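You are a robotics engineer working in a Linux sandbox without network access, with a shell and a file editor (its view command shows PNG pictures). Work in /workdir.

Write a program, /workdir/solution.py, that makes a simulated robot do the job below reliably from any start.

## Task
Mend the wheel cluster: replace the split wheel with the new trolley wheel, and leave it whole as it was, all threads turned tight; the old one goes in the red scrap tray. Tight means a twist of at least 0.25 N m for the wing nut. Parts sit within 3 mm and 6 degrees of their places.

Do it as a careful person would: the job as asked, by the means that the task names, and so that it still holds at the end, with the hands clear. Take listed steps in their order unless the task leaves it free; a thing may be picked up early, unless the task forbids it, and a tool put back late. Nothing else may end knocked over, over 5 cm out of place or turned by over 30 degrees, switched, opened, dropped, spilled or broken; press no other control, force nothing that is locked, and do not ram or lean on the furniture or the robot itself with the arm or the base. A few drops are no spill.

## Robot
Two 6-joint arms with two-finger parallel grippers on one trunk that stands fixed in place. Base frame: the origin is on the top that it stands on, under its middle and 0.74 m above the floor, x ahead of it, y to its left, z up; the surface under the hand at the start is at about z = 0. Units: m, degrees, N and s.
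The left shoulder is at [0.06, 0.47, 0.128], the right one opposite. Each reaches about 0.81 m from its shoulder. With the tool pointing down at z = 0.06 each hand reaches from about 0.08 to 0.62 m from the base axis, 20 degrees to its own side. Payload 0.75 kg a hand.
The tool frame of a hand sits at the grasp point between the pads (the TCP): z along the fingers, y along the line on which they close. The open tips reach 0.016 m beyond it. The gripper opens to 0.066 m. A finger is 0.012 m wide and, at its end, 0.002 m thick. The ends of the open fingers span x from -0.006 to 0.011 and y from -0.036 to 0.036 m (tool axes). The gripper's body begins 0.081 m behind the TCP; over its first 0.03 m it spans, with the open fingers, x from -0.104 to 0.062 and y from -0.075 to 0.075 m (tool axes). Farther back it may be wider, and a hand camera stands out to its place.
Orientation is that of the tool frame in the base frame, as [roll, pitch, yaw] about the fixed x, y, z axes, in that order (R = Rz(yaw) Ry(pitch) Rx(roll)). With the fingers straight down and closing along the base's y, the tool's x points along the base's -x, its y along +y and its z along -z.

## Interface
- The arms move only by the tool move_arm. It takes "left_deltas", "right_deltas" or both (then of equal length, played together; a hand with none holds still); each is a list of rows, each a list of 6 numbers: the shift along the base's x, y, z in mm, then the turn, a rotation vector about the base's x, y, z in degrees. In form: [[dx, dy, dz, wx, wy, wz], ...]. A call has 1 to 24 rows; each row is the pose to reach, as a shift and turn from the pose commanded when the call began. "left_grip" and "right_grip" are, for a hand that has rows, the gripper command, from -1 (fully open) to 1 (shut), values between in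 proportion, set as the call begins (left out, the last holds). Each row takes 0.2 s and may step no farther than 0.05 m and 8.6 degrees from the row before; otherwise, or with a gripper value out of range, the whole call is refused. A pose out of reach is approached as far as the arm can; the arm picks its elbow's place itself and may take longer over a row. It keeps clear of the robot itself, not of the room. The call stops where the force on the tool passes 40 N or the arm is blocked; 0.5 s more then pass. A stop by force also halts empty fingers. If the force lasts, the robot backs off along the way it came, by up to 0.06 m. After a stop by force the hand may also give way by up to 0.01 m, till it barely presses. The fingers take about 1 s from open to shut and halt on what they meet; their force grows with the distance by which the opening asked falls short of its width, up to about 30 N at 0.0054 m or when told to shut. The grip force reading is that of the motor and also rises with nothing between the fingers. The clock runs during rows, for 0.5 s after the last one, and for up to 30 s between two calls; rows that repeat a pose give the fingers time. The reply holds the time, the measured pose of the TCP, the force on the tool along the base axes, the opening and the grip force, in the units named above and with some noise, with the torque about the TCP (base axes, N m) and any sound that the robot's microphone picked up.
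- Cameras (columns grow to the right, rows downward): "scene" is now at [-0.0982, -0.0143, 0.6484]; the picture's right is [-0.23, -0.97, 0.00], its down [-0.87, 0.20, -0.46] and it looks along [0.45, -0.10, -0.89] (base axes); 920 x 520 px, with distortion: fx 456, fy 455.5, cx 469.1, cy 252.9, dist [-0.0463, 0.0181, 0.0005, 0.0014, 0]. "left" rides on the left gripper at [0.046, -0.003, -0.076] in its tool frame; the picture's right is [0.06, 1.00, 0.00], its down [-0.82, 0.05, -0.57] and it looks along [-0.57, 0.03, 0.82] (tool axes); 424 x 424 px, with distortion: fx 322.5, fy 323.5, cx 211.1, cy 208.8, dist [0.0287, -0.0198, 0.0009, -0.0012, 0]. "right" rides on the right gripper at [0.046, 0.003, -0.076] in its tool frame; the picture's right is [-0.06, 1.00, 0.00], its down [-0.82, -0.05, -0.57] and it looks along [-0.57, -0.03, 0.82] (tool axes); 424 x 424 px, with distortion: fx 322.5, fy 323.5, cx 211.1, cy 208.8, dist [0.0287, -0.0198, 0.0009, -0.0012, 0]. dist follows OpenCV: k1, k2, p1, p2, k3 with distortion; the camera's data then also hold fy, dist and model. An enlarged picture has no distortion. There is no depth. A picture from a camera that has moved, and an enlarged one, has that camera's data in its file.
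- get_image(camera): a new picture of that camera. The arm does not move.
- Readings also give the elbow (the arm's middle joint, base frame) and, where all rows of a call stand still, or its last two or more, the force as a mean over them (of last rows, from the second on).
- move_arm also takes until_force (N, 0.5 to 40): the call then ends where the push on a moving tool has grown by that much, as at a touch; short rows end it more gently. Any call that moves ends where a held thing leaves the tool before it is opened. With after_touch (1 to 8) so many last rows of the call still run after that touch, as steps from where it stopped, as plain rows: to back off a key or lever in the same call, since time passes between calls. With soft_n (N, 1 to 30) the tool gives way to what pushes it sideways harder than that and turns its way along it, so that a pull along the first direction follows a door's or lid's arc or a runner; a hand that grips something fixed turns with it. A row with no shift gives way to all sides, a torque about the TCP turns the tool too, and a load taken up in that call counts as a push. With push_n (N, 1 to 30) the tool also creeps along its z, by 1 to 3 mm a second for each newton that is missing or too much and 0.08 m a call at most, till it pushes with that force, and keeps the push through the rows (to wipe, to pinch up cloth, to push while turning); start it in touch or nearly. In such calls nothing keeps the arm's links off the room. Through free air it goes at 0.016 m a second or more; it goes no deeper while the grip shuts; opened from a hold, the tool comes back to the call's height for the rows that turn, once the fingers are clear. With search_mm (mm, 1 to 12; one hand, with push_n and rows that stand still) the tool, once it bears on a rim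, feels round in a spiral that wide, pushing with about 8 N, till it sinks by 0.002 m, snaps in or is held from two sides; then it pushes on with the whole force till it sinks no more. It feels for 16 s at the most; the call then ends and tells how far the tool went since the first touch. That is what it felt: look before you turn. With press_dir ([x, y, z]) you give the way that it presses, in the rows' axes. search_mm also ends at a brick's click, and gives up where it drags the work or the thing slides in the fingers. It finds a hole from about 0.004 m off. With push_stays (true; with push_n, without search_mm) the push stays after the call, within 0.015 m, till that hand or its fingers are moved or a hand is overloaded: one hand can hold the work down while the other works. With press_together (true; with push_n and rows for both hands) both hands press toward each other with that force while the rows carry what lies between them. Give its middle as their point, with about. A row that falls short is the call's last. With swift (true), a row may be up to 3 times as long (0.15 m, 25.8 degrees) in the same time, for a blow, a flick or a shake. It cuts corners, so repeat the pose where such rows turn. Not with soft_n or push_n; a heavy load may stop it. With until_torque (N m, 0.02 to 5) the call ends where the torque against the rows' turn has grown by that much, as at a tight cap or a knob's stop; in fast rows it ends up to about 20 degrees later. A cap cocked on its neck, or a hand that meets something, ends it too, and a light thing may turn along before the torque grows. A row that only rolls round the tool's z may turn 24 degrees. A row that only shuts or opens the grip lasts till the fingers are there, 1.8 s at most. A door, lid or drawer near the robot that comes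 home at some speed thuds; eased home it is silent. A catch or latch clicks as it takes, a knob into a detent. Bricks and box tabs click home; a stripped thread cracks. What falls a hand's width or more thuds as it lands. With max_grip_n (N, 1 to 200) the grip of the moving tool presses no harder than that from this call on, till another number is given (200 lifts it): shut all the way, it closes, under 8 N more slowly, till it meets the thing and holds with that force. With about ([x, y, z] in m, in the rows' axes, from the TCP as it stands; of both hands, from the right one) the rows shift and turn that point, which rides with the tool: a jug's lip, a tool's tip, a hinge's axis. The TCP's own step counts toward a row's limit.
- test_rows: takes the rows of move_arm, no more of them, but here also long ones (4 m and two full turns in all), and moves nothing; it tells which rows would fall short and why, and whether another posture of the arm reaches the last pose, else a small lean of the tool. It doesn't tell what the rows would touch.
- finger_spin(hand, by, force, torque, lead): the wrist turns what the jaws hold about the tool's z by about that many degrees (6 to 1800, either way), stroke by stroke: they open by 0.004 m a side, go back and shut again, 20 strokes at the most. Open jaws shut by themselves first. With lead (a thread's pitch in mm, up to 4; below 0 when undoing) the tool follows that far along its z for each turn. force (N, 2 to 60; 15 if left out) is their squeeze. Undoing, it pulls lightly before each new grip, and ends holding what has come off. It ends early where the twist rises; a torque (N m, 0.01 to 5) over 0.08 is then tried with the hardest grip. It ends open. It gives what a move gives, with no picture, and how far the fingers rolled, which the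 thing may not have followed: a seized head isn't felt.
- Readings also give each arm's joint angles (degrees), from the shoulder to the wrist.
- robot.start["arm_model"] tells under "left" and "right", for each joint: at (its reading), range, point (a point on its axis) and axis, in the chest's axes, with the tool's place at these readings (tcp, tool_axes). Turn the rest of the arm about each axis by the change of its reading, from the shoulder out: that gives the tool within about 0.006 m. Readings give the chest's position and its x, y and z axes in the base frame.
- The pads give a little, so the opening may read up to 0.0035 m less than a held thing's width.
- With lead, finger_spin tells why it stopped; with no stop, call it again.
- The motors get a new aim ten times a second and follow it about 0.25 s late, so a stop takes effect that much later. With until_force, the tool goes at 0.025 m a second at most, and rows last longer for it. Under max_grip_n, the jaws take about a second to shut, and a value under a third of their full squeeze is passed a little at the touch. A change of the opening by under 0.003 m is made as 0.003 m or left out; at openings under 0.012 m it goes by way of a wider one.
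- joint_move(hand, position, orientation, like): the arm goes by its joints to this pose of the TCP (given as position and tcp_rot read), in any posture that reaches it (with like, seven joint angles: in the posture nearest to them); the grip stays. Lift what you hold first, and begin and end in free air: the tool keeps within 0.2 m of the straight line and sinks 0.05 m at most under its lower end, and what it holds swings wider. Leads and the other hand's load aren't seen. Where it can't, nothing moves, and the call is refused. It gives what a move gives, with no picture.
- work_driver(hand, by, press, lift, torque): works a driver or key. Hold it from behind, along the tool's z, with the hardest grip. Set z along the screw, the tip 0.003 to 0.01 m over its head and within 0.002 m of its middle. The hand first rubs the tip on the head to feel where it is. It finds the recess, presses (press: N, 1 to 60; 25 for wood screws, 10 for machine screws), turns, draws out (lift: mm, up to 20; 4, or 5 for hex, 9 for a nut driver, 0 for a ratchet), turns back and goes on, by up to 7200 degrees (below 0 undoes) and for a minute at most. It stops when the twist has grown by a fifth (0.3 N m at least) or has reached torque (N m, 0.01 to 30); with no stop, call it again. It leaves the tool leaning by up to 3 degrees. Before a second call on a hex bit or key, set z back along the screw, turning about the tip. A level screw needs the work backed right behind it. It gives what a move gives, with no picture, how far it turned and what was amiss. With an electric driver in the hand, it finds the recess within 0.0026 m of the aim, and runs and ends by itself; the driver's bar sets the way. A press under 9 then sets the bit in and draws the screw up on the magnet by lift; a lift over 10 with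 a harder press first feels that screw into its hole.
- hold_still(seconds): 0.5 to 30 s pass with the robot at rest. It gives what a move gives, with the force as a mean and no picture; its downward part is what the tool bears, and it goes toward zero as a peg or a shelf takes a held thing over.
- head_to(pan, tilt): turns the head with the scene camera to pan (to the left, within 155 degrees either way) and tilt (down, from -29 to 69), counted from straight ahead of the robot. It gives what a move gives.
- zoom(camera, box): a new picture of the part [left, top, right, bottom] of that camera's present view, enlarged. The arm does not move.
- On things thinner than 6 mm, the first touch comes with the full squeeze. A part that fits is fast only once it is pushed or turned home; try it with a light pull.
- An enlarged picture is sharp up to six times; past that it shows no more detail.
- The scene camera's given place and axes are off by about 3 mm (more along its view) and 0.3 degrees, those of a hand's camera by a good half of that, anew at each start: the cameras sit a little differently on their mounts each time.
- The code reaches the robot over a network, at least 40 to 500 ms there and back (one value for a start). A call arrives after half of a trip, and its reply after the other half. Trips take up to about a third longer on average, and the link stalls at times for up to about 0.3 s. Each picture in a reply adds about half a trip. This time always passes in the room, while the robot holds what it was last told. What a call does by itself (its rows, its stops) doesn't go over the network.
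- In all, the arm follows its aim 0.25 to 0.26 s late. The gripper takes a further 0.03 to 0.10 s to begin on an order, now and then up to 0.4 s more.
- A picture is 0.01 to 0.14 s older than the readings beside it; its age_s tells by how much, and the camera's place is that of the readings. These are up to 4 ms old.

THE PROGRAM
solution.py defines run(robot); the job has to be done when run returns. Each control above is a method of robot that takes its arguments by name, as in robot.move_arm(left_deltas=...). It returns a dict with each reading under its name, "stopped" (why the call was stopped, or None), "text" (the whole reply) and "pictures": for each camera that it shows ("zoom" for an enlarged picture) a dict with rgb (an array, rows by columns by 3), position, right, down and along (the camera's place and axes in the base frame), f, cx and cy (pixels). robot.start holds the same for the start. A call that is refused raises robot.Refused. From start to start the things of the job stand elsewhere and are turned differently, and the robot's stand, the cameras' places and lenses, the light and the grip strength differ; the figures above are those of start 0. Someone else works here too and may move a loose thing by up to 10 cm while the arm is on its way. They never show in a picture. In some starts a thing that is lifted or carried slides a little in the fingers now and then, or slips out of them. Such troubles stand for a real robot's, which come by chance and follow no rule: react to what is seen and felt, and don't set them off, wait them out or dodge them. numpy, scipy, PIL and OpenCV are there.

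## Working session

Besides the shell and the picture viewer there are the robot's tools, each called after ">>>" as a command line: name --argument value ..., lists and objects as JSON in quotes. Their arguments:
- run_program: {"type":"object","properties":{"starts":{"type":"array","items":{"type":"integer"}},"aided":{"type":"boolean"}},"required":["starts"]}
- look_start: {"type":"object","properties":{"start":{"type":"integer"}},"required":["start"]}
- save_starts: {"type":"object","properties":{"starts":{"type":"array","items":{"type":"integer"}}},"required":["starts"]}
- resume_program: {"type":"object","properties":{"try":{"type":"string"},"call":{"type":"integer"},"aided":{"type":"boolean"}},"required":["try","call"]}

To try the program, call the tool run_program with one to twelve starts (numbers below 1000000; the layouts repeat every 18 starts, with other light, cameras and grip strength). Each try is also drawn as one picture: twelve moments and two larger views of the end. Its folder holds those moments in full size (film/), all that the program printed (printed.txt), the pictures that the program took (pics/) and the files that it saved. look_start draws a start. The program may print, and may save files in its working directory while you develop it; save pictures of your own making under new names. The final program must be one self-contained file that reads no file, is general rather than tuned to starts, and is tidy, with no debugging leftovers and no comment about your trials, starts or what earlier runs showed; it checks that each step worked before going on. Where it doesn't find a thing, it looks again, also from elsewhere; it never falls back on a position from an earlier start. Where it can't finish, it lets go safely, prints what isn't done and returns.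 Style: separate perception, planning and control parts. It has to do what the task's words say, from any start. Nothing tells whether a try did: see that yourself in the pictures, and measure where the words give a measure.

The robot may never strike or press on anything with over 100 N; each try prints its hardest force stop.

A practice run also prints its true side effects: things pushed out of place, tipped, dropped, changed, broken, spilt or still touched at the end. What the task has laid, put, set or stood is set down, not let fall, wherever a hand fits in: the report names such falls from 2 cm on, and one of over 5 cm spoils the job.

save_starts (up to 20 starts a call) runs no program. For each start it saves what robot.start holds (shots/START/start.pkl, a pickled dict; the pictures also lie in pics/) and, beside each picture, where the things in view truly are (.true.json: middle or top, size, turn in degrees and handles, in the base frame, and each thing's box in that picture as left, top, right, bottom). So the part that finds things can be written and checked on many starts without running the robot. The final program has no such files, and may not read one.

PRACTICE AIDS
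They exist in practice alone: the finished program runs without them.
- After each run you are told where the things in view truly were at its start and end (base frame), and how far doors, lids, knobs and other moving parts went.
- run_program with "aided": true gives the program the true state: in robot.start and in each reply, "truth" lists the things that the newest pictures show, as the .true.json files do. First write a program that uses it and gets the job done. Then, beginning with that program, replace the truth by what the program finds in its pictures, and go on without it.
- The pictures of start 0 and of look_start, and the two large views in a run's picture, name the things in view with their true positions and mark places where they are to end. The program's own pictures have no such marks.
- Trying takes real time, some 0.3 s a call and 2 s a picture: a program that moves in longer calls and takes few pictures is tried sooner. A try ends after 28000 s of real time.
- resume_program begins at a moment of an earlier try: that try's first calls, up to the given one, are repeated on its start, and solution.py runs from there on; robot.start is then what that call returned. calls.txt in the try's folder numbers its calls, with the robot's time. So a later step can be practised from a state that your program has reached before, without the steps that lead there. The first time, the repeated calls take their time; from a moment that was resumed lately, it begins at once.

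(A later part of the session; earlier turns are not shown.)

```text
[0.118, -0.275, 0.026] 240 {'stopped': None, 'text': 'every row is in reach', 'every row is in reach': ''}
[0.118, -0.275, 0.026] 150 {'stopped': None, 'text': 'every row is in reach', 'every row is in reach': ''}
[0.118, -0.275, 0.026] 60 {'stopped': None, 'text': 'right hand would fall short: row 1 (row 1: joint 6 at its end (1 is at the shoulder); short by 0.035 m and 12.0 degrees; another posture of the arm reaches the last pose)', 'right hand would fall short': 'row 1 (row 1: joint 6 at its end (1 is at the shoulder); short by 0.035 m and 12.0 degrees; another posture of the arm reaches the last pose)'}
[0.18, 0.065, 0.055] 180 {'stopped': None, 'text': 'every row is in reach', 'every row is in reach': ''}
[0.2, 0.1, 0.16] 180 {'stopped': None, 'text': 'right hand would fall short: row 1 (row 1: the arm is stretched; short by 0.033 m and 0.0 degrees; no clear posture reaches the last pose from here; it does with the tool turned by [30.0, 0.0, 0.0] degrees about the base axes)', 'right hand would fall short': 'row 1 (row 1: the arm is stretched; short by 0.033 m and 0.0 degrees; no clear posture reaches the last pose from here; it does with the tool turned by [30.0, 0.0, 0.0] degrees about the base axes)'}

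start 117: the program ran to its end; ended at 13 s after 20 calls; force stops 0; side effects: none; picture: runs/011_start117/film.png
truly, at the start (base frame, m): trolley wheel middle [0.27, 0.013, 0.047], turned -90.0 degrees; trolley wheel middle [0.27, 0.117, 0.047], turned -90.0 degrees; trolley wheel middle [0.296, -0.1, 0.014], turned 124.0 degrees; star plate middle [0.225, 0.065, 0.073], turned -90.0 degrees; wing nut middle [0.27, 0.013, 0.075], turned -90.0 degrees; wing nut middle [0.27, 0.117, 0.075], turned -90.0 degrees; wing nut middle [0.18, 0.065, 0.075], turned -90.0 degrees; split wheel middle [0.18, 0.065, 0.047], turned -90.0 degrees; red scrap tray top [0.146, -0.235, 0.004], turned -116.0 degrees; scrap tray middle [0.146, -0.235, 0.015], turned -116.0 degrees; wheel cluster leaflet middle [0.581, -0.043, 0.133], turned -91.0 degrees
truly, at the end (base frame, m): trolley wheel middle [0.27, 0.013, 0.047], turned -90.0 degrees; trolley wheel middle [0.27, 0.117, 0.047], turned -90.0 degrees; trolley wheel middle [0.296, -0.1, 0.014], turned 124.0 degrees; star plate middle [0.225, 0.065, 0.073], turned -90.0 degrees; wing nut middle [0.27, 0.013, 0.075], turned -90.0 degrees; wing nut middle [0.27, 0.117, 0.075], turned -90.0 degrees; wing nut middle [0.18, 0.065, 0.075], turned -90.0 degrees; split wheel middle [0.18, 0.065, 0.047], turned -90.0 degrees; red scrap tray top [0.146, -0.235, 0.004], turned -116.0 degrees; scrap tray middle [0.146, -0.235, 0.015], turned -116.0 degrees
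.0] degrees about the base axes)', 'right hand would fall short': 'row 1 (row 1: joint 6 at its end (1 is at the shoulder); short by 0.081 m and 17.0 degrees; no clear posture reaches the last pose from here; it does with the tool turned by [6.0, 14.0, 0.0] degrees about the base axes)'}
[0.095, -0.04, 0.022] 110 {'stopped': None, 'text': 'every row is in reach', 'every row is in reach': ''}
[0.105, 0.011, 0.022] 186 {'stopped': None, 'text': 'every row is in reach', 'every row is in reach': ''}
[0.105, 0.011, 0.022] 96 {'stopped': None, 'text': 'every row is in reach', 'every row is in reach': ''}
[0.105, 0.011, 0.022] 6 {'stopped': None, 'text': 'right hand would fall short: row 1 (row 1: joint 6 at its end (1 is at the shoulder); short by 0.222 m and 68.0 degrees; no clear posture reaches the last pose from here; it does with the tool turned by [-12.0, 9.0, 0.0] degrees about the base axes)', 'right hand would fall short': 'row 1 (row 1: joint 6 at its end (1 is at the shoulder); short by 0.222 m and 68.0 degrees; no clear posture reaches the last pose from here; it does with the tool turned by [-12.0, 9.0, 0.0] degrees about the base axes)'}
[0.062, 0.105, 0.022] 240 {'stopped': None, 'text': 'every row is in reach', 'every row is in reach': ''}
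[0.118, -0.275, 0.026] 240 {'stopped': None, 'text': 'every row is in reach', 'every row is in reach': ''}
[0.118, -0.275, 0.026] 150 {'stopped': None, 'text': 'every row is in reach', 'every row is in reach': ''}
[0.118, -0.275, 0.026] 60 {'stopped': None, 'text': 'right hand would fall short: row 1 (row 1: joint 6 at its end (1 is at the shoulder); short by 0.035 m and 12.0 degrees; another posture of the arm reaches the last pose)', 'right hand would fall short': 'row 1 (row 1: joint 6 at its end (1 is at the shoulder); short by 0.035 m and 12.0 degrees; another posture of the arm reaches the last pose)'}
[0.18, 0.065, 0.055] 180 {'stopped': None, 'text': 'every row is in reach', 'every row is in reach': ''}
[0.2, 0.1, 0.16] 180 {'stopped': None, 'text': 'right hand would fall short: row 1 (row 1: the arm is stretched; short by 0.032 m and 0.0 degrees; no clear posture reaches the last pose from here; it does with the tool turned by [30.0, 0.0, 0.0] degrees about the base axes)', 'right hand would fall short': 'row 1 (row 1: the arm is stretched; short by 0.032 m and 0.0 degrees; no clear posture reaches the last pose from here; it does with the tool turned by [30.0, 0.0, 0.0] degrees about the base axes)'}

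start 118: the program ran to its end; ended at 13 s after 20 calls; force stops 0; side effects: none; picture: runs/011_start118/film.png
truly, at the start (base frame, m): trolley wheel middle [0.27, 0.013, 0.047], turned -90.0 degrees; trolley wheel middle [0.27, 0.117, 0.047], turned -90.0 degrees; trolley wheel middle [0.062, 0.105, 0.014], turned 7.0 degrees; star plate middle [0.225, 0.065, 0.073], turned -90.0 degrees; wing nut middle [0.27, 0.013, 0.075], turned -90.0 degrees; wing nut middle [0.27, 0.117, 0.075], turned -90.0 degrees; wing nut middle [0.18, 0.065, 0.075], turned -90.0 degrees; split wheel middle [0.18, 0.065, 0.047], turned -90.0 degrees; red scrap tray top [0.177, -0.153, 0.004], turned -77.0 degrees; wheel cluster leaflet middle [0.459, 0.019, 0.133], turned -89.0 degrees; scrap tray middle [0.177, -0.153, 0.015], turned -77.0 degrees
truly, at the end (base frame, m): trolley wheel middle [0.27, 0.013, 0.047], turned -90.0 degrees; trolley wheel middle [0.27, 0.117, 0.047], turned -90.0 degrees; trolley wheel middle [0.062, 0.105, 0.014], turned 7.0 degrees; star plate middle [0.225, 0.065, 0.073], turned -90.0 degrees; wing nut middle [0.27, 0.013, 0.075], turned -90.0 degrees; wing nut middle [0.27, 0.117, 0.075], turned -90.0 degrees; wing nut middle [0.18, 0.065, 0.075], turned -90.0 degrees; split wheel middle [0.18, 0.065, 0.047], turned -90.0 degrees; red scrap tray top [0.177, -0.153, 0.004], turned -77.0 degrees; scrap tray middle [0.177, -0.153, 0.015], turned -77.0 degrees
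.0] degrees about the base axes)', 'right hand would fall short': 'row 1 (row 1: joint 6 at its end (1 is at the shoulder); short by 0.081 m and 17.0 degrees; no clear posture reaches the last pose from here; it does with the tool turned by [6.0, 14.0, 0.0] degrees about the base axes)'}
[0.095, -0.04, 0.022] 110 {'stopped': None, 'text': 'every row is in reach', 'every row is in reach': ''}
[0.105, 0.011, 0.022] 186 {'stopped': None, 'text': 'every row is in reach', 'every row is in reach': ''}
[0.105, 0.011, 0.022] 96 {'stopped': None, 'text': 'every row is in reach', 'every row is in reach': ''}
[0.105, 0.011, 0.022] 6 {'stopped': None, 'text': 'right hand would fall short: row 1 (row 1: joint 6 at its end (1 is at the shoulder); short by 0.222 m and 68.0 degrees; no clear posture reaches the last pose from here; it does with the tool turned by [-12.0, 9.0, 0.0] degrees about the base axes)', 'right hand would fall short': 'row 1 (row 1: joint 6 at its end (1 is at the shoulder); short by 0.222 m and 68.0 degrees; no clear posture reaches the last pose from here; it does with the tool turned by [-12.0, 9.0, 0.0] degrees about the base axes)'}
[0.062, 0.105, 0.022] 240 {'stopped': None, 'text': 'every row is in reach', 'every row is in reach': ''}
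[0.118, -0.275, 0.026] 240 {'stopped': None, 'text': 'every row is in reach', 'every row is in reach': ''}
[0.118, -0.275, 0.026] 150 {'stopped': None, 'text': 'every row is in reach', 'every row is in reach': ''}
[0.118, -0.275, 0.026] 60 {'stopped': None, 'text': 'right hand would fall short: row 1 (row 1: joint 6 at its end (1 is at the shoulder); short by 0.035 m and 12.0 degrees; another posture of the arm reaches the last pose)', 'right hand would fall short': 'row 1 (row 1: joint 6 at its end (1 is at the shoulder); short by 0.035 m and 12.0 degrees; another posture of the arm reaches the last pose)'}
[0.18, 0.065, 0.055] 180 {'stopped': None, 'text': 'every row is in reach', 'every row is in reach': ''}
[0.2, 0.1, 0.16] 180 {'stopped': None, 'text': 'right hand would fall short: row 1 (row 1: the arm is stretched; short by 0.033 m and 0.0 degrees; no clear posture reaches the last pose from here; it does with the tool turned by [30.0, 0.0, 0.0] degrees about the base axes)', 'right hand would fall short': 'row 1 (row 1: the arm is stretched; short by 0.033 m and 0.0 degrees; no clear posture reaches the last pose from here; it does with the tool turned by [30.0, 0.0, 0.0] degrees about the base axes)'}

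start 119: the program ran to its end; ended at 21 s after 20 calls; force stops 0; side effects: none; picture: runs/011_start119/film.png
truly, at the start (base frame, m): trolley wheel middle [0.32, -0.037, 0.047], turned -90.0 degrees; trolley wheel middle [0.32, 0.067, 0.047], turned -90.0 degrees; trolley wheel middle [0.113, -0.187, 0.014], turned 38.0 degrees; star plate middle [0.275, 0.015, 0.073], turned -90.0 degrees; wing nut middle [0.32, -0.037, 0.075], turned -90.0 degrees; wing nut middle [0.32, 0.067, 0.075], turned -90.0 degrees; wing nut middle [0.23, 0.015, 0.075], turned -90.0 degrees; split wheel middle [0.23, 0.015, 0.047], turned -90.0 degrees; red scrap tray top [0.321, -0.35, 0.004], turned -101.0 degrees; wheel cluster leaflet middle [0.533, -0.009, 0.133], turned -101.0 degrees; scrap tray middle [0.321, -0.35, 0.015], turned -101.0 degrees
truly, at the end (base frame, m): trolley wheel middle [0.32, -0.037, 0.047], turned -90.0 degrees; trolley wheel middle [0.32, 0.067, 0.047], turned -90.0 degrees; trolley wheel middle [0.113, -0.187, 0.014], turned 38.0 degrees; star plate middle [0.275, 0.015, 0.073], turned -90.0 degrees; wing nut middle [0.32, -0.037, 0.075], turned -90.0 degrees; wing nut middle [0.32, 0.067, 0.075], turned -90.0 degrees; wing nut middle [0.23, 0.015, 0.075], turned -90.0 degrees; split wheel middle [0.23, 0.015, 0.047], turned -90.0 degrees; red scrap tray top [0.321, -0.35, 0.004], turned -101.0 degrees; scrap tray middle [0.321, -0.35, 0.015], turned -101.0 degrees; small parcel middle [0.305, 0.78, 0.027], turned -93.0 degrees; small parcel middle [0.155, 0.78, 0.016], turned 88.0 degrees
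.0] degrees about the base axes)', 'right hand would fall short': 'row 1 (row 1: joint 6 at its end (1 is at the shoulder); short by 0.081 m and 17.0 degrees; no clear posture reaches the last pose from here; it does with the tool turned by [6.0, 14.0, 0.0] degrees about the base axes)'}
[0.095, -0.04, 0.022] 110 {'stopped': None, 'text': 'every row is in reach', 'every row is in reach': ''}
[0.105, 0.011, 0.022] 186 {'stopped': None, 'text': 'every row is in reach', 'every row is in reach': ''}
[0.105, 0.011, 0.022] 96 {'stopped': None, 'text': 'every row is in reach', 'every row is in reach': ''}
[0.105, 0.011, 0.022] 6 {'stopped': None, 'text': 'right hand would fall short: row 1 (row 1: joint 6 at its end (1 is at the shoulder); short by 0.222 m and 68.0 degrees; no clear posture reaches the last pose from here; it does with the tool turned by [-12.0, 9.0, 0.0] degrees about the base axes)', 'right hand would fall short': 'row 1 (row 1: joint 6 at its end (1 is at the shoulder); short by 0.222 m and 68.0 degrees; no clear posture reaches the last pose from here; it does with the tool turned by [-12.0, 9.0, 0.0] degrees about the base axes)'}
[0.062, 0.105, 0.022] 240 {'stopped': None, 'text': 'every row is in reach', 'every row is in reach': ''}
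[0.118, -0.275, 0.026] 240 {'stopped': None, 'text': 'every row is in reach', 'every row is in reach': ''}
[0.118, -0.275, 0.026] 150 {'stopped': None, 'text': 'every row is in reach', 'every row is in reach': ''}
[0.118, -0.275, 0.026] 60 {'stopped': None, 'text': 'right hand would fall short: row 1 (row 1: joint 6 at its end (1 is at the shoulder); short by 0.035 m and 12.0 degrees; another posture of the arm reaches the last pose)', 'right hand would fall short': 'row 1 (row 1: joint 6 at its end (1 is at the shoulder); short by 0.035 m and 12.0 degrees; another posture of the arm reaches the last pose)'}
[0.18, 0.065, 0.055] 180 {'stopped': None, 'text': 'every row is in reach', 'every row is in reach': ''}
[0.2, 0.1, 0.16] 180 {'stopped': None, 'text': 'right hand would fall short: row 1 (row 1: the arm is stretched; short by 0.033 m and 0.0 degrees; no clear posture reaches the last pose from here; it does with the tool turned by [30.0, 0.0, 0.0] degrees about the base axes)', 'right hand would fall short': 'row 1 (row 1: the arm is stretched; short by 0.033 m and 0.0 degrees; no clear posture reaches the last pose from here; it does with the tool turned by [30.0, 0.0, 0.0] degrees about the base axes)'}
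```

```bash
cd /workdir; ls -ld --time-style=full-iso runs/*; ls -l --time-style=full-iso runs/*/log.pkl | tail -12; cat runs/011*/printed.txt
```

```text
drwxr-xr-x 4 agent agent 4096 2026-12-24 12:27:18.542674079 +0000 runs/002_start0
drwxr-xr-x 4 agent agent 4096 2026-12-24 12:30:07.890666474 +0000 runs/003_start6
drwxr-xr-x 4 agent agent 4096 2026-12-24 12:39:45.198640548 +0000 runs/004_start6
drwxr-xr-x 4 agent agent 4096 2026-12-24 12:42:28.970633193 +0000 runs/005_start6
drwxr-xr-x 4 agent agent 4096 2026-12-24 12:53:56.150602332 +0000 runs/006_start6
drwxr-xr-x 4 agent agent 4096 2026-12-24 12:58:43.994589406 +0000 runs/007_start6
drwxr-xr-x 4 agent agent 4096 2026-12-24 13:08:37.574562749 +0000 runs/008_start6
drwxr-xr-x 4 agent agent 4096 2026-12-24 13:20:16.238531372 +0000 runs/009_start6
drwxr-xr-x 3 agent agent 4096 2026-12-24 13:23:49.438521798 +0000 runs/010_start6
drwxr-xr-x 4 agent agent 4096 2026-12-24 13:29:17.974507044 +0000 runs/011_start108
drwxr-xr-x 4 agent agent 4096 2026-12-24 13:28:38.926508797 +0000 runs/011_start109
drwxr-xr-x 4 agent agent 4096 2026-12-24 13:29:18.458507022 +0000 runs/011_start110
drwxr-xr-x 4 agent agent 4096 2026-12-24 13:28:57.138507979 +0000 runs/011_start111
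drwxr-xr-x 4 agent agent 4096 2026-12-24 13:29:21.070506905 +0000 runs/011_start112
drwxr-xr-x 4 agent agent 4096 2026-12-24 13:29:47.542505716 +0000 runs/011_start113
drwxr-xr-x 4 agent agent 4096 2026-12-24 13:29:46.274505773 +0000 runs/011_start114
drwxr-xr-x 4 agent agent 4096 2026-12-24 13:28:49.914508304 +0000 runs/011_start115
drwxr-xr-x 4 agent agent 4096 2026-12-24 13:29:46.398505767 +0000 runs/011_start116
drwxr-xr-x 4 agent agent 4096 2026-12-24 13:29:21.274506895 +0000 runs/011_start117
drwxr-xr-x 4 agent agent 4096 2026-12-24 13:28:51.402508237 +0000 runs/011_start118
drwxr-xr-x 4 agent agent 4096 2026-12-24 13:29:45.910505789 +0000 runs/011_start119
-rw-r--r-- 1 agent agent  4003928 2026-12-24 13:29:03.666507686 +0000 runs/011_start108/log.pkl
-rw-r--r-- 1 agent agent  4004029 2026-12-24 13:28:33.886509024 +0000 runs/011_start109/log.pkl
-rw-r--r-- 1 agent agent  4003904 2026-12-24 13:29:09.806507410 +0000 runs/011_start110/log.pkl
-rw-r--r-- 1 agent agent  4006199 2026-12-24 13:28:52.052233549 +0000 runs/011_start111/log.pkl
-rw-r--r-- 1 agent agent  4003909 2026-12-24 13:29:13.890718912 +0000 runs/011_start112/log.pkl
-rw-r--r-- 1 agent agent  4003968 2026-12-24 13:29:41.790505974 +0000 runs/011_start113/log.pkl
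-rw-r--r-- 1 agent agent  4006639 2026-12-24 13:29:36.194506225 +0000 runs/011_start114/log.pkl
-rw-r--r-- 1 agent agent  4003930 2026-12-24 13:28:44.090508565 +0000 runs/011_start115/log.pkl
-rw-r--r-- 1 agent agent  4003920 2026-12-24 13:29:38.062506141 +0000 runs/011_start116/log.pkl
-rw-r--r-- 1 agent agent  4003938 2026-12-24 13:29:14.066507219 +0000 runs/011_start117/log.pkl
-rw-r--r-- 1 agent agent  4003803 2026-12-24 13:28:46.042508478 +0000 runs/011_start118/log.pkl
-rw-r--r-- 1 agent agent  4008901 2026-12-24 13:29:33.810506332 +0000 runs/011_start119/log.pkl
rest t 5.7 tcp [270.1 461.8 290.3] yaw 179.9 lean 0.32 open 66.0 gf 0.1 F [1.2, 1.0, 4.0] M [0.01, 0.21, -0.05] j6 2.1 None []
rest t 11.1 tcp [ 268.9 -459.8  289.4] yaw -180.0 lean 0.22 open 66.0 gf 0.0 F [0.9, 0.4, 1.0] M [0.05, 0.02, 0.0] j6 2.7 None []
[0.095, -0.04, 0.022] 157 {'stopped': None, 'text': 'every row is in reach', 'every row is in reach': ''}
[0.095, -0.04, 0.022] 67 {'stopped': None, 'text': 'right hand would fall short: row 1 (row 1: joint 6 at its end (1 is at the shoulder); short by 0.081 m and 17.0 degrees; no clear posture reaches the last pose from here; it does with the tool turned by [6.0, 14.0, 0.0] degrees about the base axes)', 'right hand would fall short': 'row 1 (row 1: joint 6 at its end (1 is at the shoulder); short by 0.081 m and 17.0 degrees; no clear posture reaches the last pose from here; it does with the tool turned by [6.0, 14.0, 0.0] degrees about the base axes)'}
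[0.095, -0.04, 0.022] 110 {'stopped': None, 'text': 'every row is in reach', 'every row is in reach': ''}
[0.105, 0.011, 0.022] 186 {'stopped': None, 'text': 'every row is in reach', 'every row is in reach': ''}
[0.105, 0.011, 0.022] 96 {'stopped': None, 'text': 'every row is in reach', 'every row is in reach': ''}
[0.105, 0.011, 0.022] 6 {'stopped': None, 'text': 'right hand would fall short: row 1 (row 1: joint 6 at its end (1 is at the shoulder); short by 0.222 m and 68.0 degrees; no clear posture reaches the last pose from here; it does with the tool turned by [-12.0, 9.0, 0.0] degrees about the base axes)', 'right hand would fall short': 'row 1 (row 1: joint 6 at its end (1 is at the shoulder); short by 0.222 m and 68.0 degrees; no clear posture reaches the last pose from here; it does with the tool turned by [-12.0, 9.0, 0.0] degrees about the base axes)'}
[0.062, 0.105, 0.022] 240 {'stopped': None, 'text': 'every row is in reach', 'every row is in reach': ''}
[0.118, -0.275, 0.026] 240 {'stopped': None, 'text': 'every row is in reach', 'every row is in reach': ''}
[0.118, -0.275, 0.026] 150 {'stopped': None, 'text': 'every row is in reach', 'every row is in reach': ''}
[0.118, -0.275, 0.026] 60 {'stopped': None, 'text': 'right hand would fall short: row 1 (row 1: joint 6 at its end (1 is at the shoulder); short by 0.035 m and 12.0 degrees; another posture of the arm reaches the last pose)', 'right hand would fall short': 'row 1 (row 1: joint 6 at its end (1 is at the shoulder); short by 0.035 m and 12.0 degrees; another posture of the arm reaches the last pose)'}
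[0.18, 0.065, 0.055] 180 {'stopped': None, 'text': 'every row is in reach', 'every row is in reach': ''}
[0.2, 0.1, 0.16] 180 {'stopped': None, 'text': 'right hand would fall short: row 1 (row 1: the arm is stretched; short by 0.033 m and 0.0 degrees; no clear posture reaches the last pose from here; it does with the tool turned by [30.0, 0.0, 0.0] degrees about the base axes)', 'right hand would fall short': 'row 1 (row 1: the arm is stretched; short by 0.033 m and 0.0 degrees; no clear posture reaches the last pose from here; it does with the tool turned by [30.0, 0.0, 0.0] degrees about the base axes)'}
rest t 6.0 tcp [269.2 460.6 289.5] yaw 179.9 lean 0.32 open 66.0 gf 0.1 F [-1.4, 0.8, -0.6] M [0.02, 0.07, 0.0] j6 2.4 None []
rest t 11.5 tcp [ 270.4 -460.3  288.3] yaw -179.9 lean 0.10 open 66.0 gf 0.0 F [-0.8, 0.5, -0.4] M [0.03, -0.07, -0.01] j6 2.4 None []
[0.095, -0.04, 0.022] 157 {'stopped': None, 'text': 'every row is in reach', 'every row is in reach': ''}
[0.095, -0.04, 0.022] 67 {'stopped': None, 'text': 'right hand would fall short: row 1 (row 1: joint 6 at its end (1 is at the shoulder); short by 0.081 m and 17.0 degrees; no clear posture reaches the last pose from here; it does with the tool turned by [6.0, 14.0, 0.0] degrees about the base axes)', 'right hand would fall short': 'row 1 (row 1: joint 6 at its end (1 is at the shoulder); short by 0.081 m and 17.0 degrees; no clear posture reaches the last pose from here; it does with the tool turned by [6.0, 14.0, 0.0] degrees about the base axes)'}
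[0.095, -0.04, 0.022] 110 {'stopped': None, 'text': 'every row is in reach', 'every row is in reach': ''}
[0.105, 0.011, 0.022] 186 {'stopped': None, 'text': 'every row is in reach', 'every row is in reach': ''}
[0.105, 0.011, 0.022] 96 {'stopped': None, 'text': 'every row is in reach', 'every row is in reach': ''}
[0.105, 0.011, 0.022] 6 {'stopped': None, 'text': 'right hand would fall short: row 1 (row 1: joint 6 at its end (1 is at the shoulder); short by 0.222 m and 68.0 degrees; no clear posture reaches the last pose from here; it does with the tool turned by [-12.0, 9.0, 0.0] degrees about the base axes)', 'right hand would fall short': 'row 1 (row 1: joint 6 at its end (1 is at the shoulder); short by 0.222 m and 68.0 degrees; no clear posture reaches the last pose from here; it does with the tool turned by [-12.0, 9.0, 0.0] degrees about the base axes)'}
[0.062, 0.105, 0.022] 240 {'stopped': None, 'text': 'every row is in reach', 'every row is in reach': ''}
[0.118, -0.275, 0.026] 240 {'stopped': None, 'text': 'every row is in reach', 'every row is in reach': ''}
[0.118, -0.275, 0.026] 150 {'stopped': None, 'text': 'every row is in reach', 'every row is in reach': ''}
[0.118, -0.275, 0.026] 60 {'stopped': None, 'text': 'right hand would fall short: row 1 (row 1: joint 6 at its end (1 is at the shoulder); short by 0.035 m and 12.0 degrees; another posture of the arm reaches the last pose)', 'right hand would fall short': 'row 1 (row 1: joint 6 at its end (1 is at the shoulder); short by 0.035 m and 12.0 degrees; another posture of the arm reaches the last pose)'}
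[0.18, 0.065, 0.055] 180 {'stopped': None, 'text': 'every row is in reach', 'every row is in reach': ''}
[0.2, 0.1, 0.16] 180 {'stopped': None, 'text': 'right hand would fall short: row 1 (row 1: the arm is stretched; short by 0.033 m and 0.0 degrees; no clear posture reaches the last pose from here; it does with the tool turned by [30.0, 0.0, 0.0] degrees about the base axes)', 'right hand would fall short': 'row 1 (row 1: the arm is stretched; short by 0.033 m and 0.0 degrees; no clear posture reaches the last pose from here; it does with the tool turned by [30.0, 0.0, 0.0] degrees about the base axes)'}
rest t 5.6 tcp [269.4 460.  289.9] yaw 180.0 lean 0.20 open 66.0 gf 0.0 F [-2.8, 1.6, -2.1] M [0.02, -0.17, 0.01] j6 2.7 None []
rest t 10.9 tcp [ 269.  -460.6  290.9] yaw -180.0 lean 0.30 open 66.0 gf 0.1 F [-3.1, -1.5, -3.3] M [0.02, -0.19, 0.0] j6 2.5 None []
[0.095, -0.04, 0.022] 157 {'stopped': None, 'text': 'every row is in reach', 'every row is in reach': ''}
[0.095, -0.04, 0.022] 67 {'stopped': None, 'text': 'right hand would fall short: row 1 (row 1: joint 6 at its end (1 is at the shoulder); short by 0.081 m and 17.0 degrees; no clear posture reaches the last pose from here; it does with the tool turned by [6.0, 14.0, 0.0] degrees about the base axes)', 'right hand would fall short': 'row 1 (row 1: joint 6 at its end (1 is at the shoulder); short by 0.081 m and 17.0 degrees; no clear posture reaches the last pose from here; it does with the tool turned by [6.0, 14.0, 0.0] degrees about the base axes)'}
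[0.095, -0.04, 0.022] 110 {'stopped': None, 'text': 'every row is in reach', 'every row is in reach': ''}
[0.105, 0.011, 0.022] 186 {'stopped': None, 'text': 'every row is in reach', 'every row is in reach': ''}
[0.105, 0.011, 0.022] 96 {'stopped': None, 'text': 'every row is in reach', 'every row is in reach': ''}
[0.105, 0.011, 0.022] 6 {'stopped': None, 'text': 'right hand would fall short: row 1 (row 1: joint 6 at its end (1 is at the shoulder); short by 0.222 m and 68.0 degrees; no clear posture reaches the last pose from here; it does with the tool turned by [-12.0, 9.0, 0.0] degrees about the base axes)', 'right hand would fall short': 'row 1 (row 1: joint 6 at its end (1 is at the shoulder); short by 0.222 m and 68.0 degrees; no clear posture reaches the last pose from here; it does with the tool turned by [-12.0, 9.0, 0.0] degrees about the base axes)'}
[0.062, 0.105, 0.022] 240 {'stopped': None, 'text': 'every row is in reach', 'every row is in reach': ''}
[0.118, -0.275, 0.026] 240 {'stopped': None, 'text': 'every row is in reach', 'every row is in reach': ''}
[0.118, -0.275, 0.026] 150 {'stopped': None, 'text': 'every row is in reach', 'every row is in reach': ''}
[0.118, -0.275, 0.026] 60 {'stopped': None, 'text': 'right hand would fall short: row 1 (row 1: joint 6 at its end (1 is at the shoulder); short by 0.035 m and 12.0 degrees; another posture of the arm reaches the last pose)', 'right hand would fall short': 'row 1 (row 1: joint 6 at its end (1 is at the shoulder); short by 0.035 m and 12.0 degrees; another posture of the arm reaches the last pose)'}
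[0.18, 0.065, 0.055] 180 {'stopped': None, 'text': 'every row is in reach', 'every row is in reach': ''}
[0.2, 0.1, 0.16] 180 {'stopped': None, 'text': 'right hand would fall short: row 1 (row 1: the arm is stretched; short by 0.033 m and 0.0 degrees; no clear posture reaches the last pose from here; it does with the tool turned by [30.0, 0.0, 0.0] degrees about the base axes)', 'right hand would fall short': 'row 1 (row 1: the arm is stretched; short by 0.033 m and 0.0 degrees; no clear posture reaches the last pose from here; it does with the tool turned by [30.0, 0.0, 0.0] degrees about the base axes)'}
rest t 6.4 tcp [268.2 460.1 291.3] yaw -180.0 lean 0.28 open 66.0 gf 0.0 F [-2.0, 0.8, -1.3] M [-0.01, 0.08, 0.0] j6 2.5 None []
rest t 12.7 tcp [ 267.7 -460.1  289. ] yaw -179.8 lean 0.14 open 66.0 gf 0.1 F [-3.4, -0.6, -2.4] M [0.04, 0.07, -0.04] j6 2.6 None []
[0.095, -0.04, 0.022] 157 {'stopped': None, 'text': 'every row is in reach', 'every row is in reach': ''}
[0.095, -0.04, 0.022] 67 {'stopped': None, 'text': 'right hand would fall short: row 1 (row 1: joint 6 at its end (1 is at the shoulder); short by 0.081 m and 17.0 degrees; no clear posture reaches the last pose from here; it does with the tool turned by [6.0, 14.0, 0.0] degrees about the base axes)', 'right hand would fall short': 'row 1 (row 1: joint 6 at its end (1 is at the shoulder); short by 0.081 m and 17.0 degrees; no clear posture reaches the last pose from here; it does with the tool turned by [6.0, 14.0, 0.0] degrees about the base axes)'}
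[0.095, -0.04, 0.022] 110 {'stopped': None, 'text': 'every row is in reach', 'every row is in reach': ''}
[0.105, 0.011, 0.022] 186 {'stopped': None, 'text': 'every row is in reach', 'every row is in reach': ''}
[0.105, 0.011, 0.022] 96 {'stopped': None, 'text': 'every row is in reach', 'every row is in reach': ''}
[0.105, 0.011, 0.022] 6 {'stopped': None, 'text': 'right hand would fall short: row 1 (row 1: joint 6 at its end (1 is at the shoulder); short by 0.222 m and 68.0 degrees; no clear posture reaches the last pose from here; it does with the tool turned by [-12.0, 9.0, 0.0] degrees about the base axes)', 'right hand would fall short': 'row 1 (row 1: joint 6 at its end (1 is at the shoulder); short by 0.222 m and 68.0 degrees; no clear posture reaches the last pose from here; it does with the tool turned by [-12.0, 9.0, 0.0] degrees about the base axes)'}
[0.062, 0.105, 0.022] 240 {'stopped': None, 'text': 'every row is in reach', 'every row is in reach': ''}
[0.118, -0.275, 0.026] 240 {'stopped': None, 'text': 'every row is in reach', 'every row is in reach': ''}
[0.118, -0.275, 0.026] 150 {'stopped': None, 'text': 'every row is in reach', 'every row is in reach': ''}
[0.118, -0.275, 0.026] 60 {'stopped': None, 'text': 'right hand would fall short: row 1 (row 1: joint 6 at its end (1 is at the shoulder); short by 0.035 m and 12.0 degrees; another posture of the arm reaches the last pose)', 'right hand would fall short': 'row 1 (row 1: joint 6 at its end (1 is at the shoulder); short by 0.035 m and 12.0 degrees; another posture of the arm reaches the last pose)'}
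[0.18, 0.065, 0.055] 180 {'stopped': None, 'text': 'every row is in reach', 'every row is in reach': ''}
[0.2, 0.1, 0.16] 180 {'stopped': None, 'text': 'right hand would fall short: row 1 (row 1: the arm is stretched; short by 0.033 m and 0.0 degrees; no clear posture reaches the last pose from here; it does with the tool turned by [30.0, 0.0, 0.0] degrees about the base axes)', 'right hand would fall short': 'row 1 (row 1: the arm is stretched; short by 0.033 m and 0.0 degrees; no clear posture reaches the last pose from here; it does with the tool turned by [30.0, 0.0, 0.0] degrees about the base axes)'}
< truncated lines 91-139 >
...011, 0.022] 96 {'stopped': None, 'text': 'every row is in reach', 'every row is in reach': ''}
[0.105, 0.011, 0.022] 6 {'stopped': None, 'text': 'right hand would fall short: row 1 (row 1: joint 6 at its end (1 is at the shoulder); short by 0.222 m and 68.0 degrees; no clear posture reaches the last pose from here; it does with the tool turned by [-12.0, 9.0, 0.0] degrees about the base axes)', 'right hand would fall short': 'row 1 (row 1: joint 6 at its end (1 is at the shoulder); short by 0.222 m and 68.0 degrees; no clear posture reaches the last pose from here; it does with the tool turned by [-12.0, 9.0, 0.0] degrees about the base axes)'}
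[0.062, 0.105, 0.022] 240 {'stopped': None, 'text': 'every row is in reach', 'every row is in reach': ''}
[0.118, -0.275, 0.026] 240 {'stopped': None, 'text': 'every row is in reach', 'every row is in reach': ''}
[0.118, -0.275, 0.026] 150 {'stopped': None, 'text': 'every row is in reach', 'every row is in reach': ''}
[0.118, -0.275, 0.026] 60 {'stopped': None, 'text': 'right hand would fall short: row 1 (row 1: joint 6 at its end (1 is at the shoulder); short by 0.035 m and 12.0 degrees; another posture of the arm reaches the last pose)', 'right hand would fall short': 'row 1 (row 1: joint 6 at its end (1 is at the shoulder); short by 0.035 m and 12.0 degrees; another posture of the arm reaches the last pose)'}
[0.18, 0.065, 0.055] 180 {'stopped': None, 'text': 'every row is in reach', 'every row is in reach': ''}
[0.2, 0.1, 0.16] 180 {'stopped': None, 'text': 'right hand would fall short: row 1 (row 1: the arm is stretched; short by 0.033 m and 0.0 degrees; no clear posture reaches the last pose from here; it does with the tool turned by [30.0, 0.0, 0.0] degrees about the base axes)', 'right hand would fall short': 'row 1 (row 1: the arm is stretched; short by 0.033 m and 0.0 degrees; no clear posture reaches the last pose from here; it does with the tool turned by [30.0, 0.0, 0.0] degrees about the base axes)'}
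rest t 5.8 tcp [270.8 461.  289. ] yaw 179.9 lean 0.20 open 66.0 gf 0.0 F [0.6, -0.2, -0.6] M [0.02, -0.23, -0.01] j6 2.3 None []
rest t 12.0 tcp [ 268.7 -460.4  290.3] yaw 180.0 lean 0.20 open 66.0 gf 0.1 F [-1.3, -1.3, -0.2] M [0.04, 0.1, 0.05] j6 2.6 None []
[0.095, -0.04, 0.022] 157 {'stopped': None, 'text': 'every row is in reach', 'every row is in reach': ''}
[0.095, -0.04, 0.022] 67 {'stopped': None, 'text': 'right hand would fall short: row 1 (row 1: joint 6 at its end (1 is at the shoulder); short by 0.081 m and 17.0 degrees; no clear posture reaches the last pose from here; it does with the tool turned by [6.0, 14.0, 0.0] degrees about the base axes)', 'right hand would fall short': 'row 1 (row 1: joint 6 at its end (1 is at the shoulder); short by 0.081 m and 17.0 degrees; no clear posture reaches the last pose from here; it does with the tool turned by [6.0, 14.0, 0.0] degrees about the base axes)'}
[0.095, -0.04, 0.022] 110 {'stopped': None, 'text': 'every row is in reach', 'every row is in reach': ''}
[0.105, 0.011, 0.022] 186 {'stopped': None, 'text': 'every row is in reach', 'every row is in reach': ''}
[0.105, 0.011, 0.022] 96 {'stopped': None, 'text': 'every row is in reach', 'every row is in reach': ''}
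[0.105, 0.011, 0.022] 6 {'stopped': None, 'text': 'right hand would fall short: row 1 (row 1: joint 6 at its end (1 is at the shoulder); short by 0.222 m and 68.0 degrees; no clear posture reaches the last pose from here; it does with the tool turned by [-12.0, 9.0, 0.0] degrees about the base axes)', 'right hand would fall short': 'row 1 (row 1: joint 6 at its end (1 is at the shoulder); short by 0.222 m and 68.0 degrees; no clear posture reaches the last pose from here; it does with the tool turned by [-12.0, 9.0, 0.0] degrees about the base axes)'}
[0.062, 0.105, 0.022] 240 {'stopped': None, 'text': 'every row is in reach', 'every row is in reach': ''}
[0.118, -0.275, 0.026] 240 {'stopped': None, 'text': 'every row is in reach', 'every row is in reach': ''}
[0.118, -0.275, 0.026] 150 {'stopped': None, 'text': 'every row is in reach', 'every row is in reach': ''}
[0.118, -0.275, 0.026] 60 {'stopped': None, 'text': 'right hand would fall short: row 1 (row 1: joint 6 at its end (1 is at the shoulder); short by 0.035 m and 12.0 degrees; another posture of the arm reaches the last pose)', 'right hand would fall short': 'row 1 (row 1: joint 6 at its end (1 is at the shoulder); short by 0.035 m and 12.0 degrees; another posture of the arm reaches the last pose)'}
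[0.18, 0.065, 0.055] 180 {'stopped': None, 'text': 'every row is in reach', 'every row is in reach': ''}
[0.2, 0.1, 0.16] 180 {'stopped': None, 'text': 'right hand would fall short: row 1 (row 1: the arm is stretched; short by 0.033 m and 0.0 degrees; no clear posture reaches the last pose from here; it does with the tool turned by [30.0, 0.0, 0.0] degrees about the base axes)', 'right hand would fall short': 'row 1 (row 1: the arm is stretched; short by 0.033 m and 0.0 degrees; no clear posture reaches the last pose from here; it does with the tool turned by [30.0, 0.0, 0.0] degrees about the base axes)'}
rest t 5.5 tcp [267.6 458.3 289.9] yaw -179.9 lean 0.00 open 66.0 gf 0.0 F [-2.6, 1.0, -2.4] M [-0.07, -0.07, -0.02] j6 3.3 None []
rest t 10.8 tcp [ 270.3 -461.3  288.2] yaw -179.8 lean 0.10 open 66.0 gf 0.0 F [-1.2, 0.1, -2.2] M [0.04, -0.16, -0.04] j6 2.1 None []
[0.095, -0.04, 0.022] 157 {'stopped': None, 'text': 'every row is in reach', 'every row is in reach': ''}
[0.095, -0.04, 0.022] 67 {'stopped': None, 'text': 'right hand would fall short: row 1 (row 1: joint 6 at its end (1 is at the shoulder); short by 0.081 m and 17.0 degrees; no clear posture reaches the last pose from here; it does with the tool turned by [6.0, 14.0, 0.0] degrees about the base axes)', 'right hand would fall short': 'row 1 (row 1: joint 6 at its end (1 is at the shoulder); short by 0.081 m and 17.0 degrees; no clear posture reaches the last pose from here; it does with the tool turned by [6.0, 14.0, 0.0] degrees about the base axes)'}
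[0.095, -0.04, 0.022] 110 {'stopped': None, 'text': 'every row is in reach', 'every row is in reach': ''}
[0.105, 0.011, 0.022] 186 {'stopped': None, 'text': 'every row is in reach', 'every row is in reach': ''}
[0.105, 0.011, 0.022] 96 {'stopped': None, 'text': 'every row is in reach', 'every row is in reach': ''}
[0.105, 0.011, 0.022] 6 {'stopped': None, 'text': 'right hand would fall short: row 1 (row 1: joint 6 at its end (1 is at the shoulder); short by 0.222 m and 68.0 degrees; no clear posture reaches the last pose from here; it does with the tool turned by [-12.0, 9.0, 0.0] degrees about the base axes)', 'right hand would fall short': 'row 1 (row 1: joint 6 at its end (1 is at the shoulder); short by 0.222 m and 68.0 degrees; no clear posture reaches the last pose from here; it does with the tool turned by [-12.0, 9.0, 0.0] degrees about the base axes)'}
[0.062, 0.105, 0.022] 240 {'stopped': None, 'text': 'every row is in reach', 'every row is in reach': ''}
[0.118, -0.275, 0.026] 240 {'stopped': None, 'text': 'every row is in reach', 'every row is in reach': ''}
[0.118, -0.275, 0.026] 150 {'stopped': None, 'text': 'every row is in reach', 'every row is in reach': ''}
[0.118, -0.275, 0.026] 60 {'stopped': None, 'text': 'right hand would fall short: row 1 (row 1: joint 6 at its end (1 is at the shoulder); short by 0.035 m and 12.0 degrees; another posture of the arm reaches the last pose)', 'right hand would fall short': 'row 1 (row 1: joint 6 at its end (1 is at the shoulder); short by 0.035 m and 12.0 degrees; another posture of the arm reaches the last pose)'}
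[0.18, 0.065, 0.055] 180 {'stopped': None, 'text': 'every row is in reach', 'every row is in reach': ''}
[0.2, 0.1, 0.16] 180 {'stopped': None, 'text': 'right hand would fall short: row 1 (row 1: the arm is stretched; short by 0.032 m and 0.0 degrees; no clear posture reaches the last pose from here; it does with the tool turned by [30.0, 0.0, 0.0] degrees about the base axes)', 'right hand would fall short': 'row 1 (row 1: the arm is stretched; short by 0.032 m and 0.0 degrees; no clear posture reaches the last pose from here; it does with the tool turned by [30.0, 0.0, 0.0] degrees about the base axes)'}
rest t 4.9 tcp [269.1 459.8 290.1] yaw 180.0 lean 0.14 open 65.9 gf 0.1 F [-1.1, 0.5, 0.3] M [0.09, 0.1, 0.01] j6 2.8 None []
rest t 10.4 tcp [ 269.  -460.7  291.3] yaw 179.9 lean 0.10 open 65.9 gf 0.1 F [0.5, 0.4, 2.3] M [0.04, 0.22, 0.0] j6 2.7 None []
[0.095, -0.04, 0.022] 157 {'stopped': None, 'text': 'every row is in reach', 'every row is in reach': ''}
[0.095, -0.04, 0.022] 67 {'stopped': None, 'text': 'right hand would fall short: row 1 (row 1: joint 6 at its end (1 is at the shoulder); short by 0.081 m and 17.0 degrees; no clear posture reaches the last pose from here; it does with the tool turned by [6.0, 14.0, 0.0] degrees about the base axes)', 'right hand would fall short': 'row 1 (row 1: joint 6 at its end (1 is at the shoulder); short by 0.081 m and 17.0 degrees; no clear posture reaches the last pose from here; it does with the tool turned by [6.0, 14.0, 0.0] degrees about the base axes)'}
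[0.095, -0.04, 0.022] 110 {'stopped': None, 'text': 'every row is in reach', 'every row is in reach': ''}
[0.105, 0.011, 0.022] 186 {'stopped': None, 'text': 'every row is in reach', 'every row is in reach': ''}
[0.105, 0.011, 0.022] 96 {'stopped': None, 'text': 'every row is in reach', 'every row is in reach': ''}
[0.105, 0.011, 0.022] 6 {'stopped': None, 'text': 'right hand would fall short: row 1 (row 1: joint 6 at its end (1 is at the shoulder); short by 0.222 m and 68.0 degrees; no clear posture reaches the last pose from here; it does with the tool turned by [-12.0, 9.0, 0.0] degrees about the base axes)', 'right hand would fall short': 'row 1 (row 1: joint 6 at its end (1 is at the shoulder); short by 0.222 m and 68.0 degrees; no clear posture reaches the last pose from here; it does with the tool turned by [-12.0, 9.0, 0.0] degrees about the base axes)'}
[0.062, 0.105, 0.022] 240 {'stopped': None, 'text': 'every row is in reach', 'every row is in reach': ''}
[0.118, -0.275, 0.026] 240 {'stopped': None, 'text': 'every row is in reach', 'every row is in reach': ''}
[0.118, -0.275, 0.026] 150 {'stopped': None, 'text': 'every row is in reach', 'every row is in reach': ''}
[0.118, -0.275, 0.026] 60 {'stopped': None, 'text': 'right hand would fall short: row 1 (row 1: joint 6 at its end (1 is at the shoulder); short by 0.035 m and 12.0 degrees; another posture of the arm reaches the last pose)', 'right hand would fall short': 'row 1 (row 1: joint 6 at its end (1 is at the shoulder); short by 0.035 m and 12.0 degrees; another posture of the arm reaches the last pose)'}
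[0.18, 0.065, 0.055] 180 {'stopped': None, 'text': 'every row is in reach', 'every row is in reach': ''}
[0.2, 0.1, 0.16] 180 {'stopped': None, 'text': 'right hand would fall short: row 1 (row 1: the arm is stretched; short by 0.033 m and 0.0 degrees; no clear posture reaches the last pose from here; it does with the tool turned by [30.0, 0.0, 0.0] degrees about the base axes)', 'right hand would fall short': 'row 1 (row 1: the arm is stretched; short by 0.033 m and 0.0 degrees; no clear posture reaches the last pose from here; it does with the tool turned by [30.0, 0.0, 0.0] degrees about the base axes)'}
rest t 7.1 tcp [270.  459.7 291.6] yaw -179.9 lean 0.41 open 66.0 gf 0.1 F [0.5, -0.8, 1.8] M [0.04, -0.03, 0.03] j6 3.0 None []
rest t 13.0 tcp [ 269.6 -459.3  290.2] yaw -179.8 lean 0.28 open 66.0 gf 0.0 F [-1.3, 0.0, -2.3] M [0.1, -0.2, -0.01] j6 2.8 None []
[0.095, -0.04, 0.022] 157 {'stopped': None, 'text': 'every row is in reach', 'every row is in reach': ''}
[0.095, -0.04, 0.022] 67 {'stopped': None, 'text': 'right hand would fall short: row 1 (row 1: joint 6 at its end (1 is at the shoulder); short by 0.081 m and 17.0 degrees; no clear posture reaches the last pose from here; it does with the tool turned by [6.0, 14.0, 0.0] degrees about the base axes)', 'right hand would fall short': 'row 1 (row 1: joint 6 at its end (1 is at the shoulder); short by 0.081 m and 17.0 degrees; no clear posture reaches the last pose from here; it does with the tool turned by [6.0, 14.0, 0.0] degrees about the base axes)'}
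[0.095, -0.04, 0.022] 110 {'stopped': None, 'text': 'every row is in reach', 'every row is in reach': ''}
[0.105, 0.011, 0.022] 186 {'stopped': None, 'text': 'every row is in reach', 'every row is in reach': ''}
[0.105, 0.011, 0.022] 96 {'stopped': None, 'text': 'every row is in reach', 'every row is in reach': ''}
[0.105, 0.011, 0.022] 6 {'stopped': None, 'text': 'right hand would fall short: row 1 (row 1: joint 6 at its end (1 is at the shoulder); short by 0.222 m and 68.0 degrees; no clear posture reaches the last pose from here; it does with the tool turned by [-12.0, 9.0, 0.0] degrees about the base axes)', 'right hand would fall short': 'row 1 (row 1: joint 6 at its end (1 is at the shoulder); short by 0.222 m and 68.0 degrees; no clear posture reaches the last pose from here; it does with the tool turned by [-12.0, 9.0, 0.0] degrees about the base axes)'}
[0.062, 0.105, 0.022] 240 {'stopped': None, 'text': 'every row is in reach', 'every row is in reach': ''}
[0.118, -0.275, 0.026] 240 {'stopped': None, 'text': 'every row is in reach', 'every row is in reach': ''}
[0.118, -0.275, 0.026] 150 {'stopped': None, 'text': 'every row is in reach', 'every row is in reach': ''}
[0.118, -0.275, 0.026] 60 {'stopped': None, 'text': 'right hand would fall short: row 1 (row 1: joint 6 at its end (1 is at the shoulder); short by 0.035 m and 12.0 degrees; another posture of the arm reaches the last pose)', 'right hand would fall short': 'row 1 (row 1: joint 6 at its end (1 is at the shoulder); short by 0.035 m and 12.0 degrees; another posture of the arm reaches the last pose)'}
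[0.18, 0.065, 0.055] 180 {'stopped': None, 'text': 'every row is in reach', 'every row is in reach': ''}
[0.2, 0.1, 0.16] 180 {'stopped': None, 'text': 'right hand would fall short: row 1 (row 1: the arm is stretched; short by 0.033 m and 0.0 degrees; no clear posture reaches the last pose from here; it does with the tool turned by [30.0, 0.0, 0.0] degrees about the base axes)', 'right hand would fall short': 'row 1 (row 1: the arm is stretched; short by 0.033 m and 0.0 degrees; no clear posture reaches the last pose from here; it does with the tool turned by [30.0, 0.0, 0.0] degrees about the base axes)'}
```

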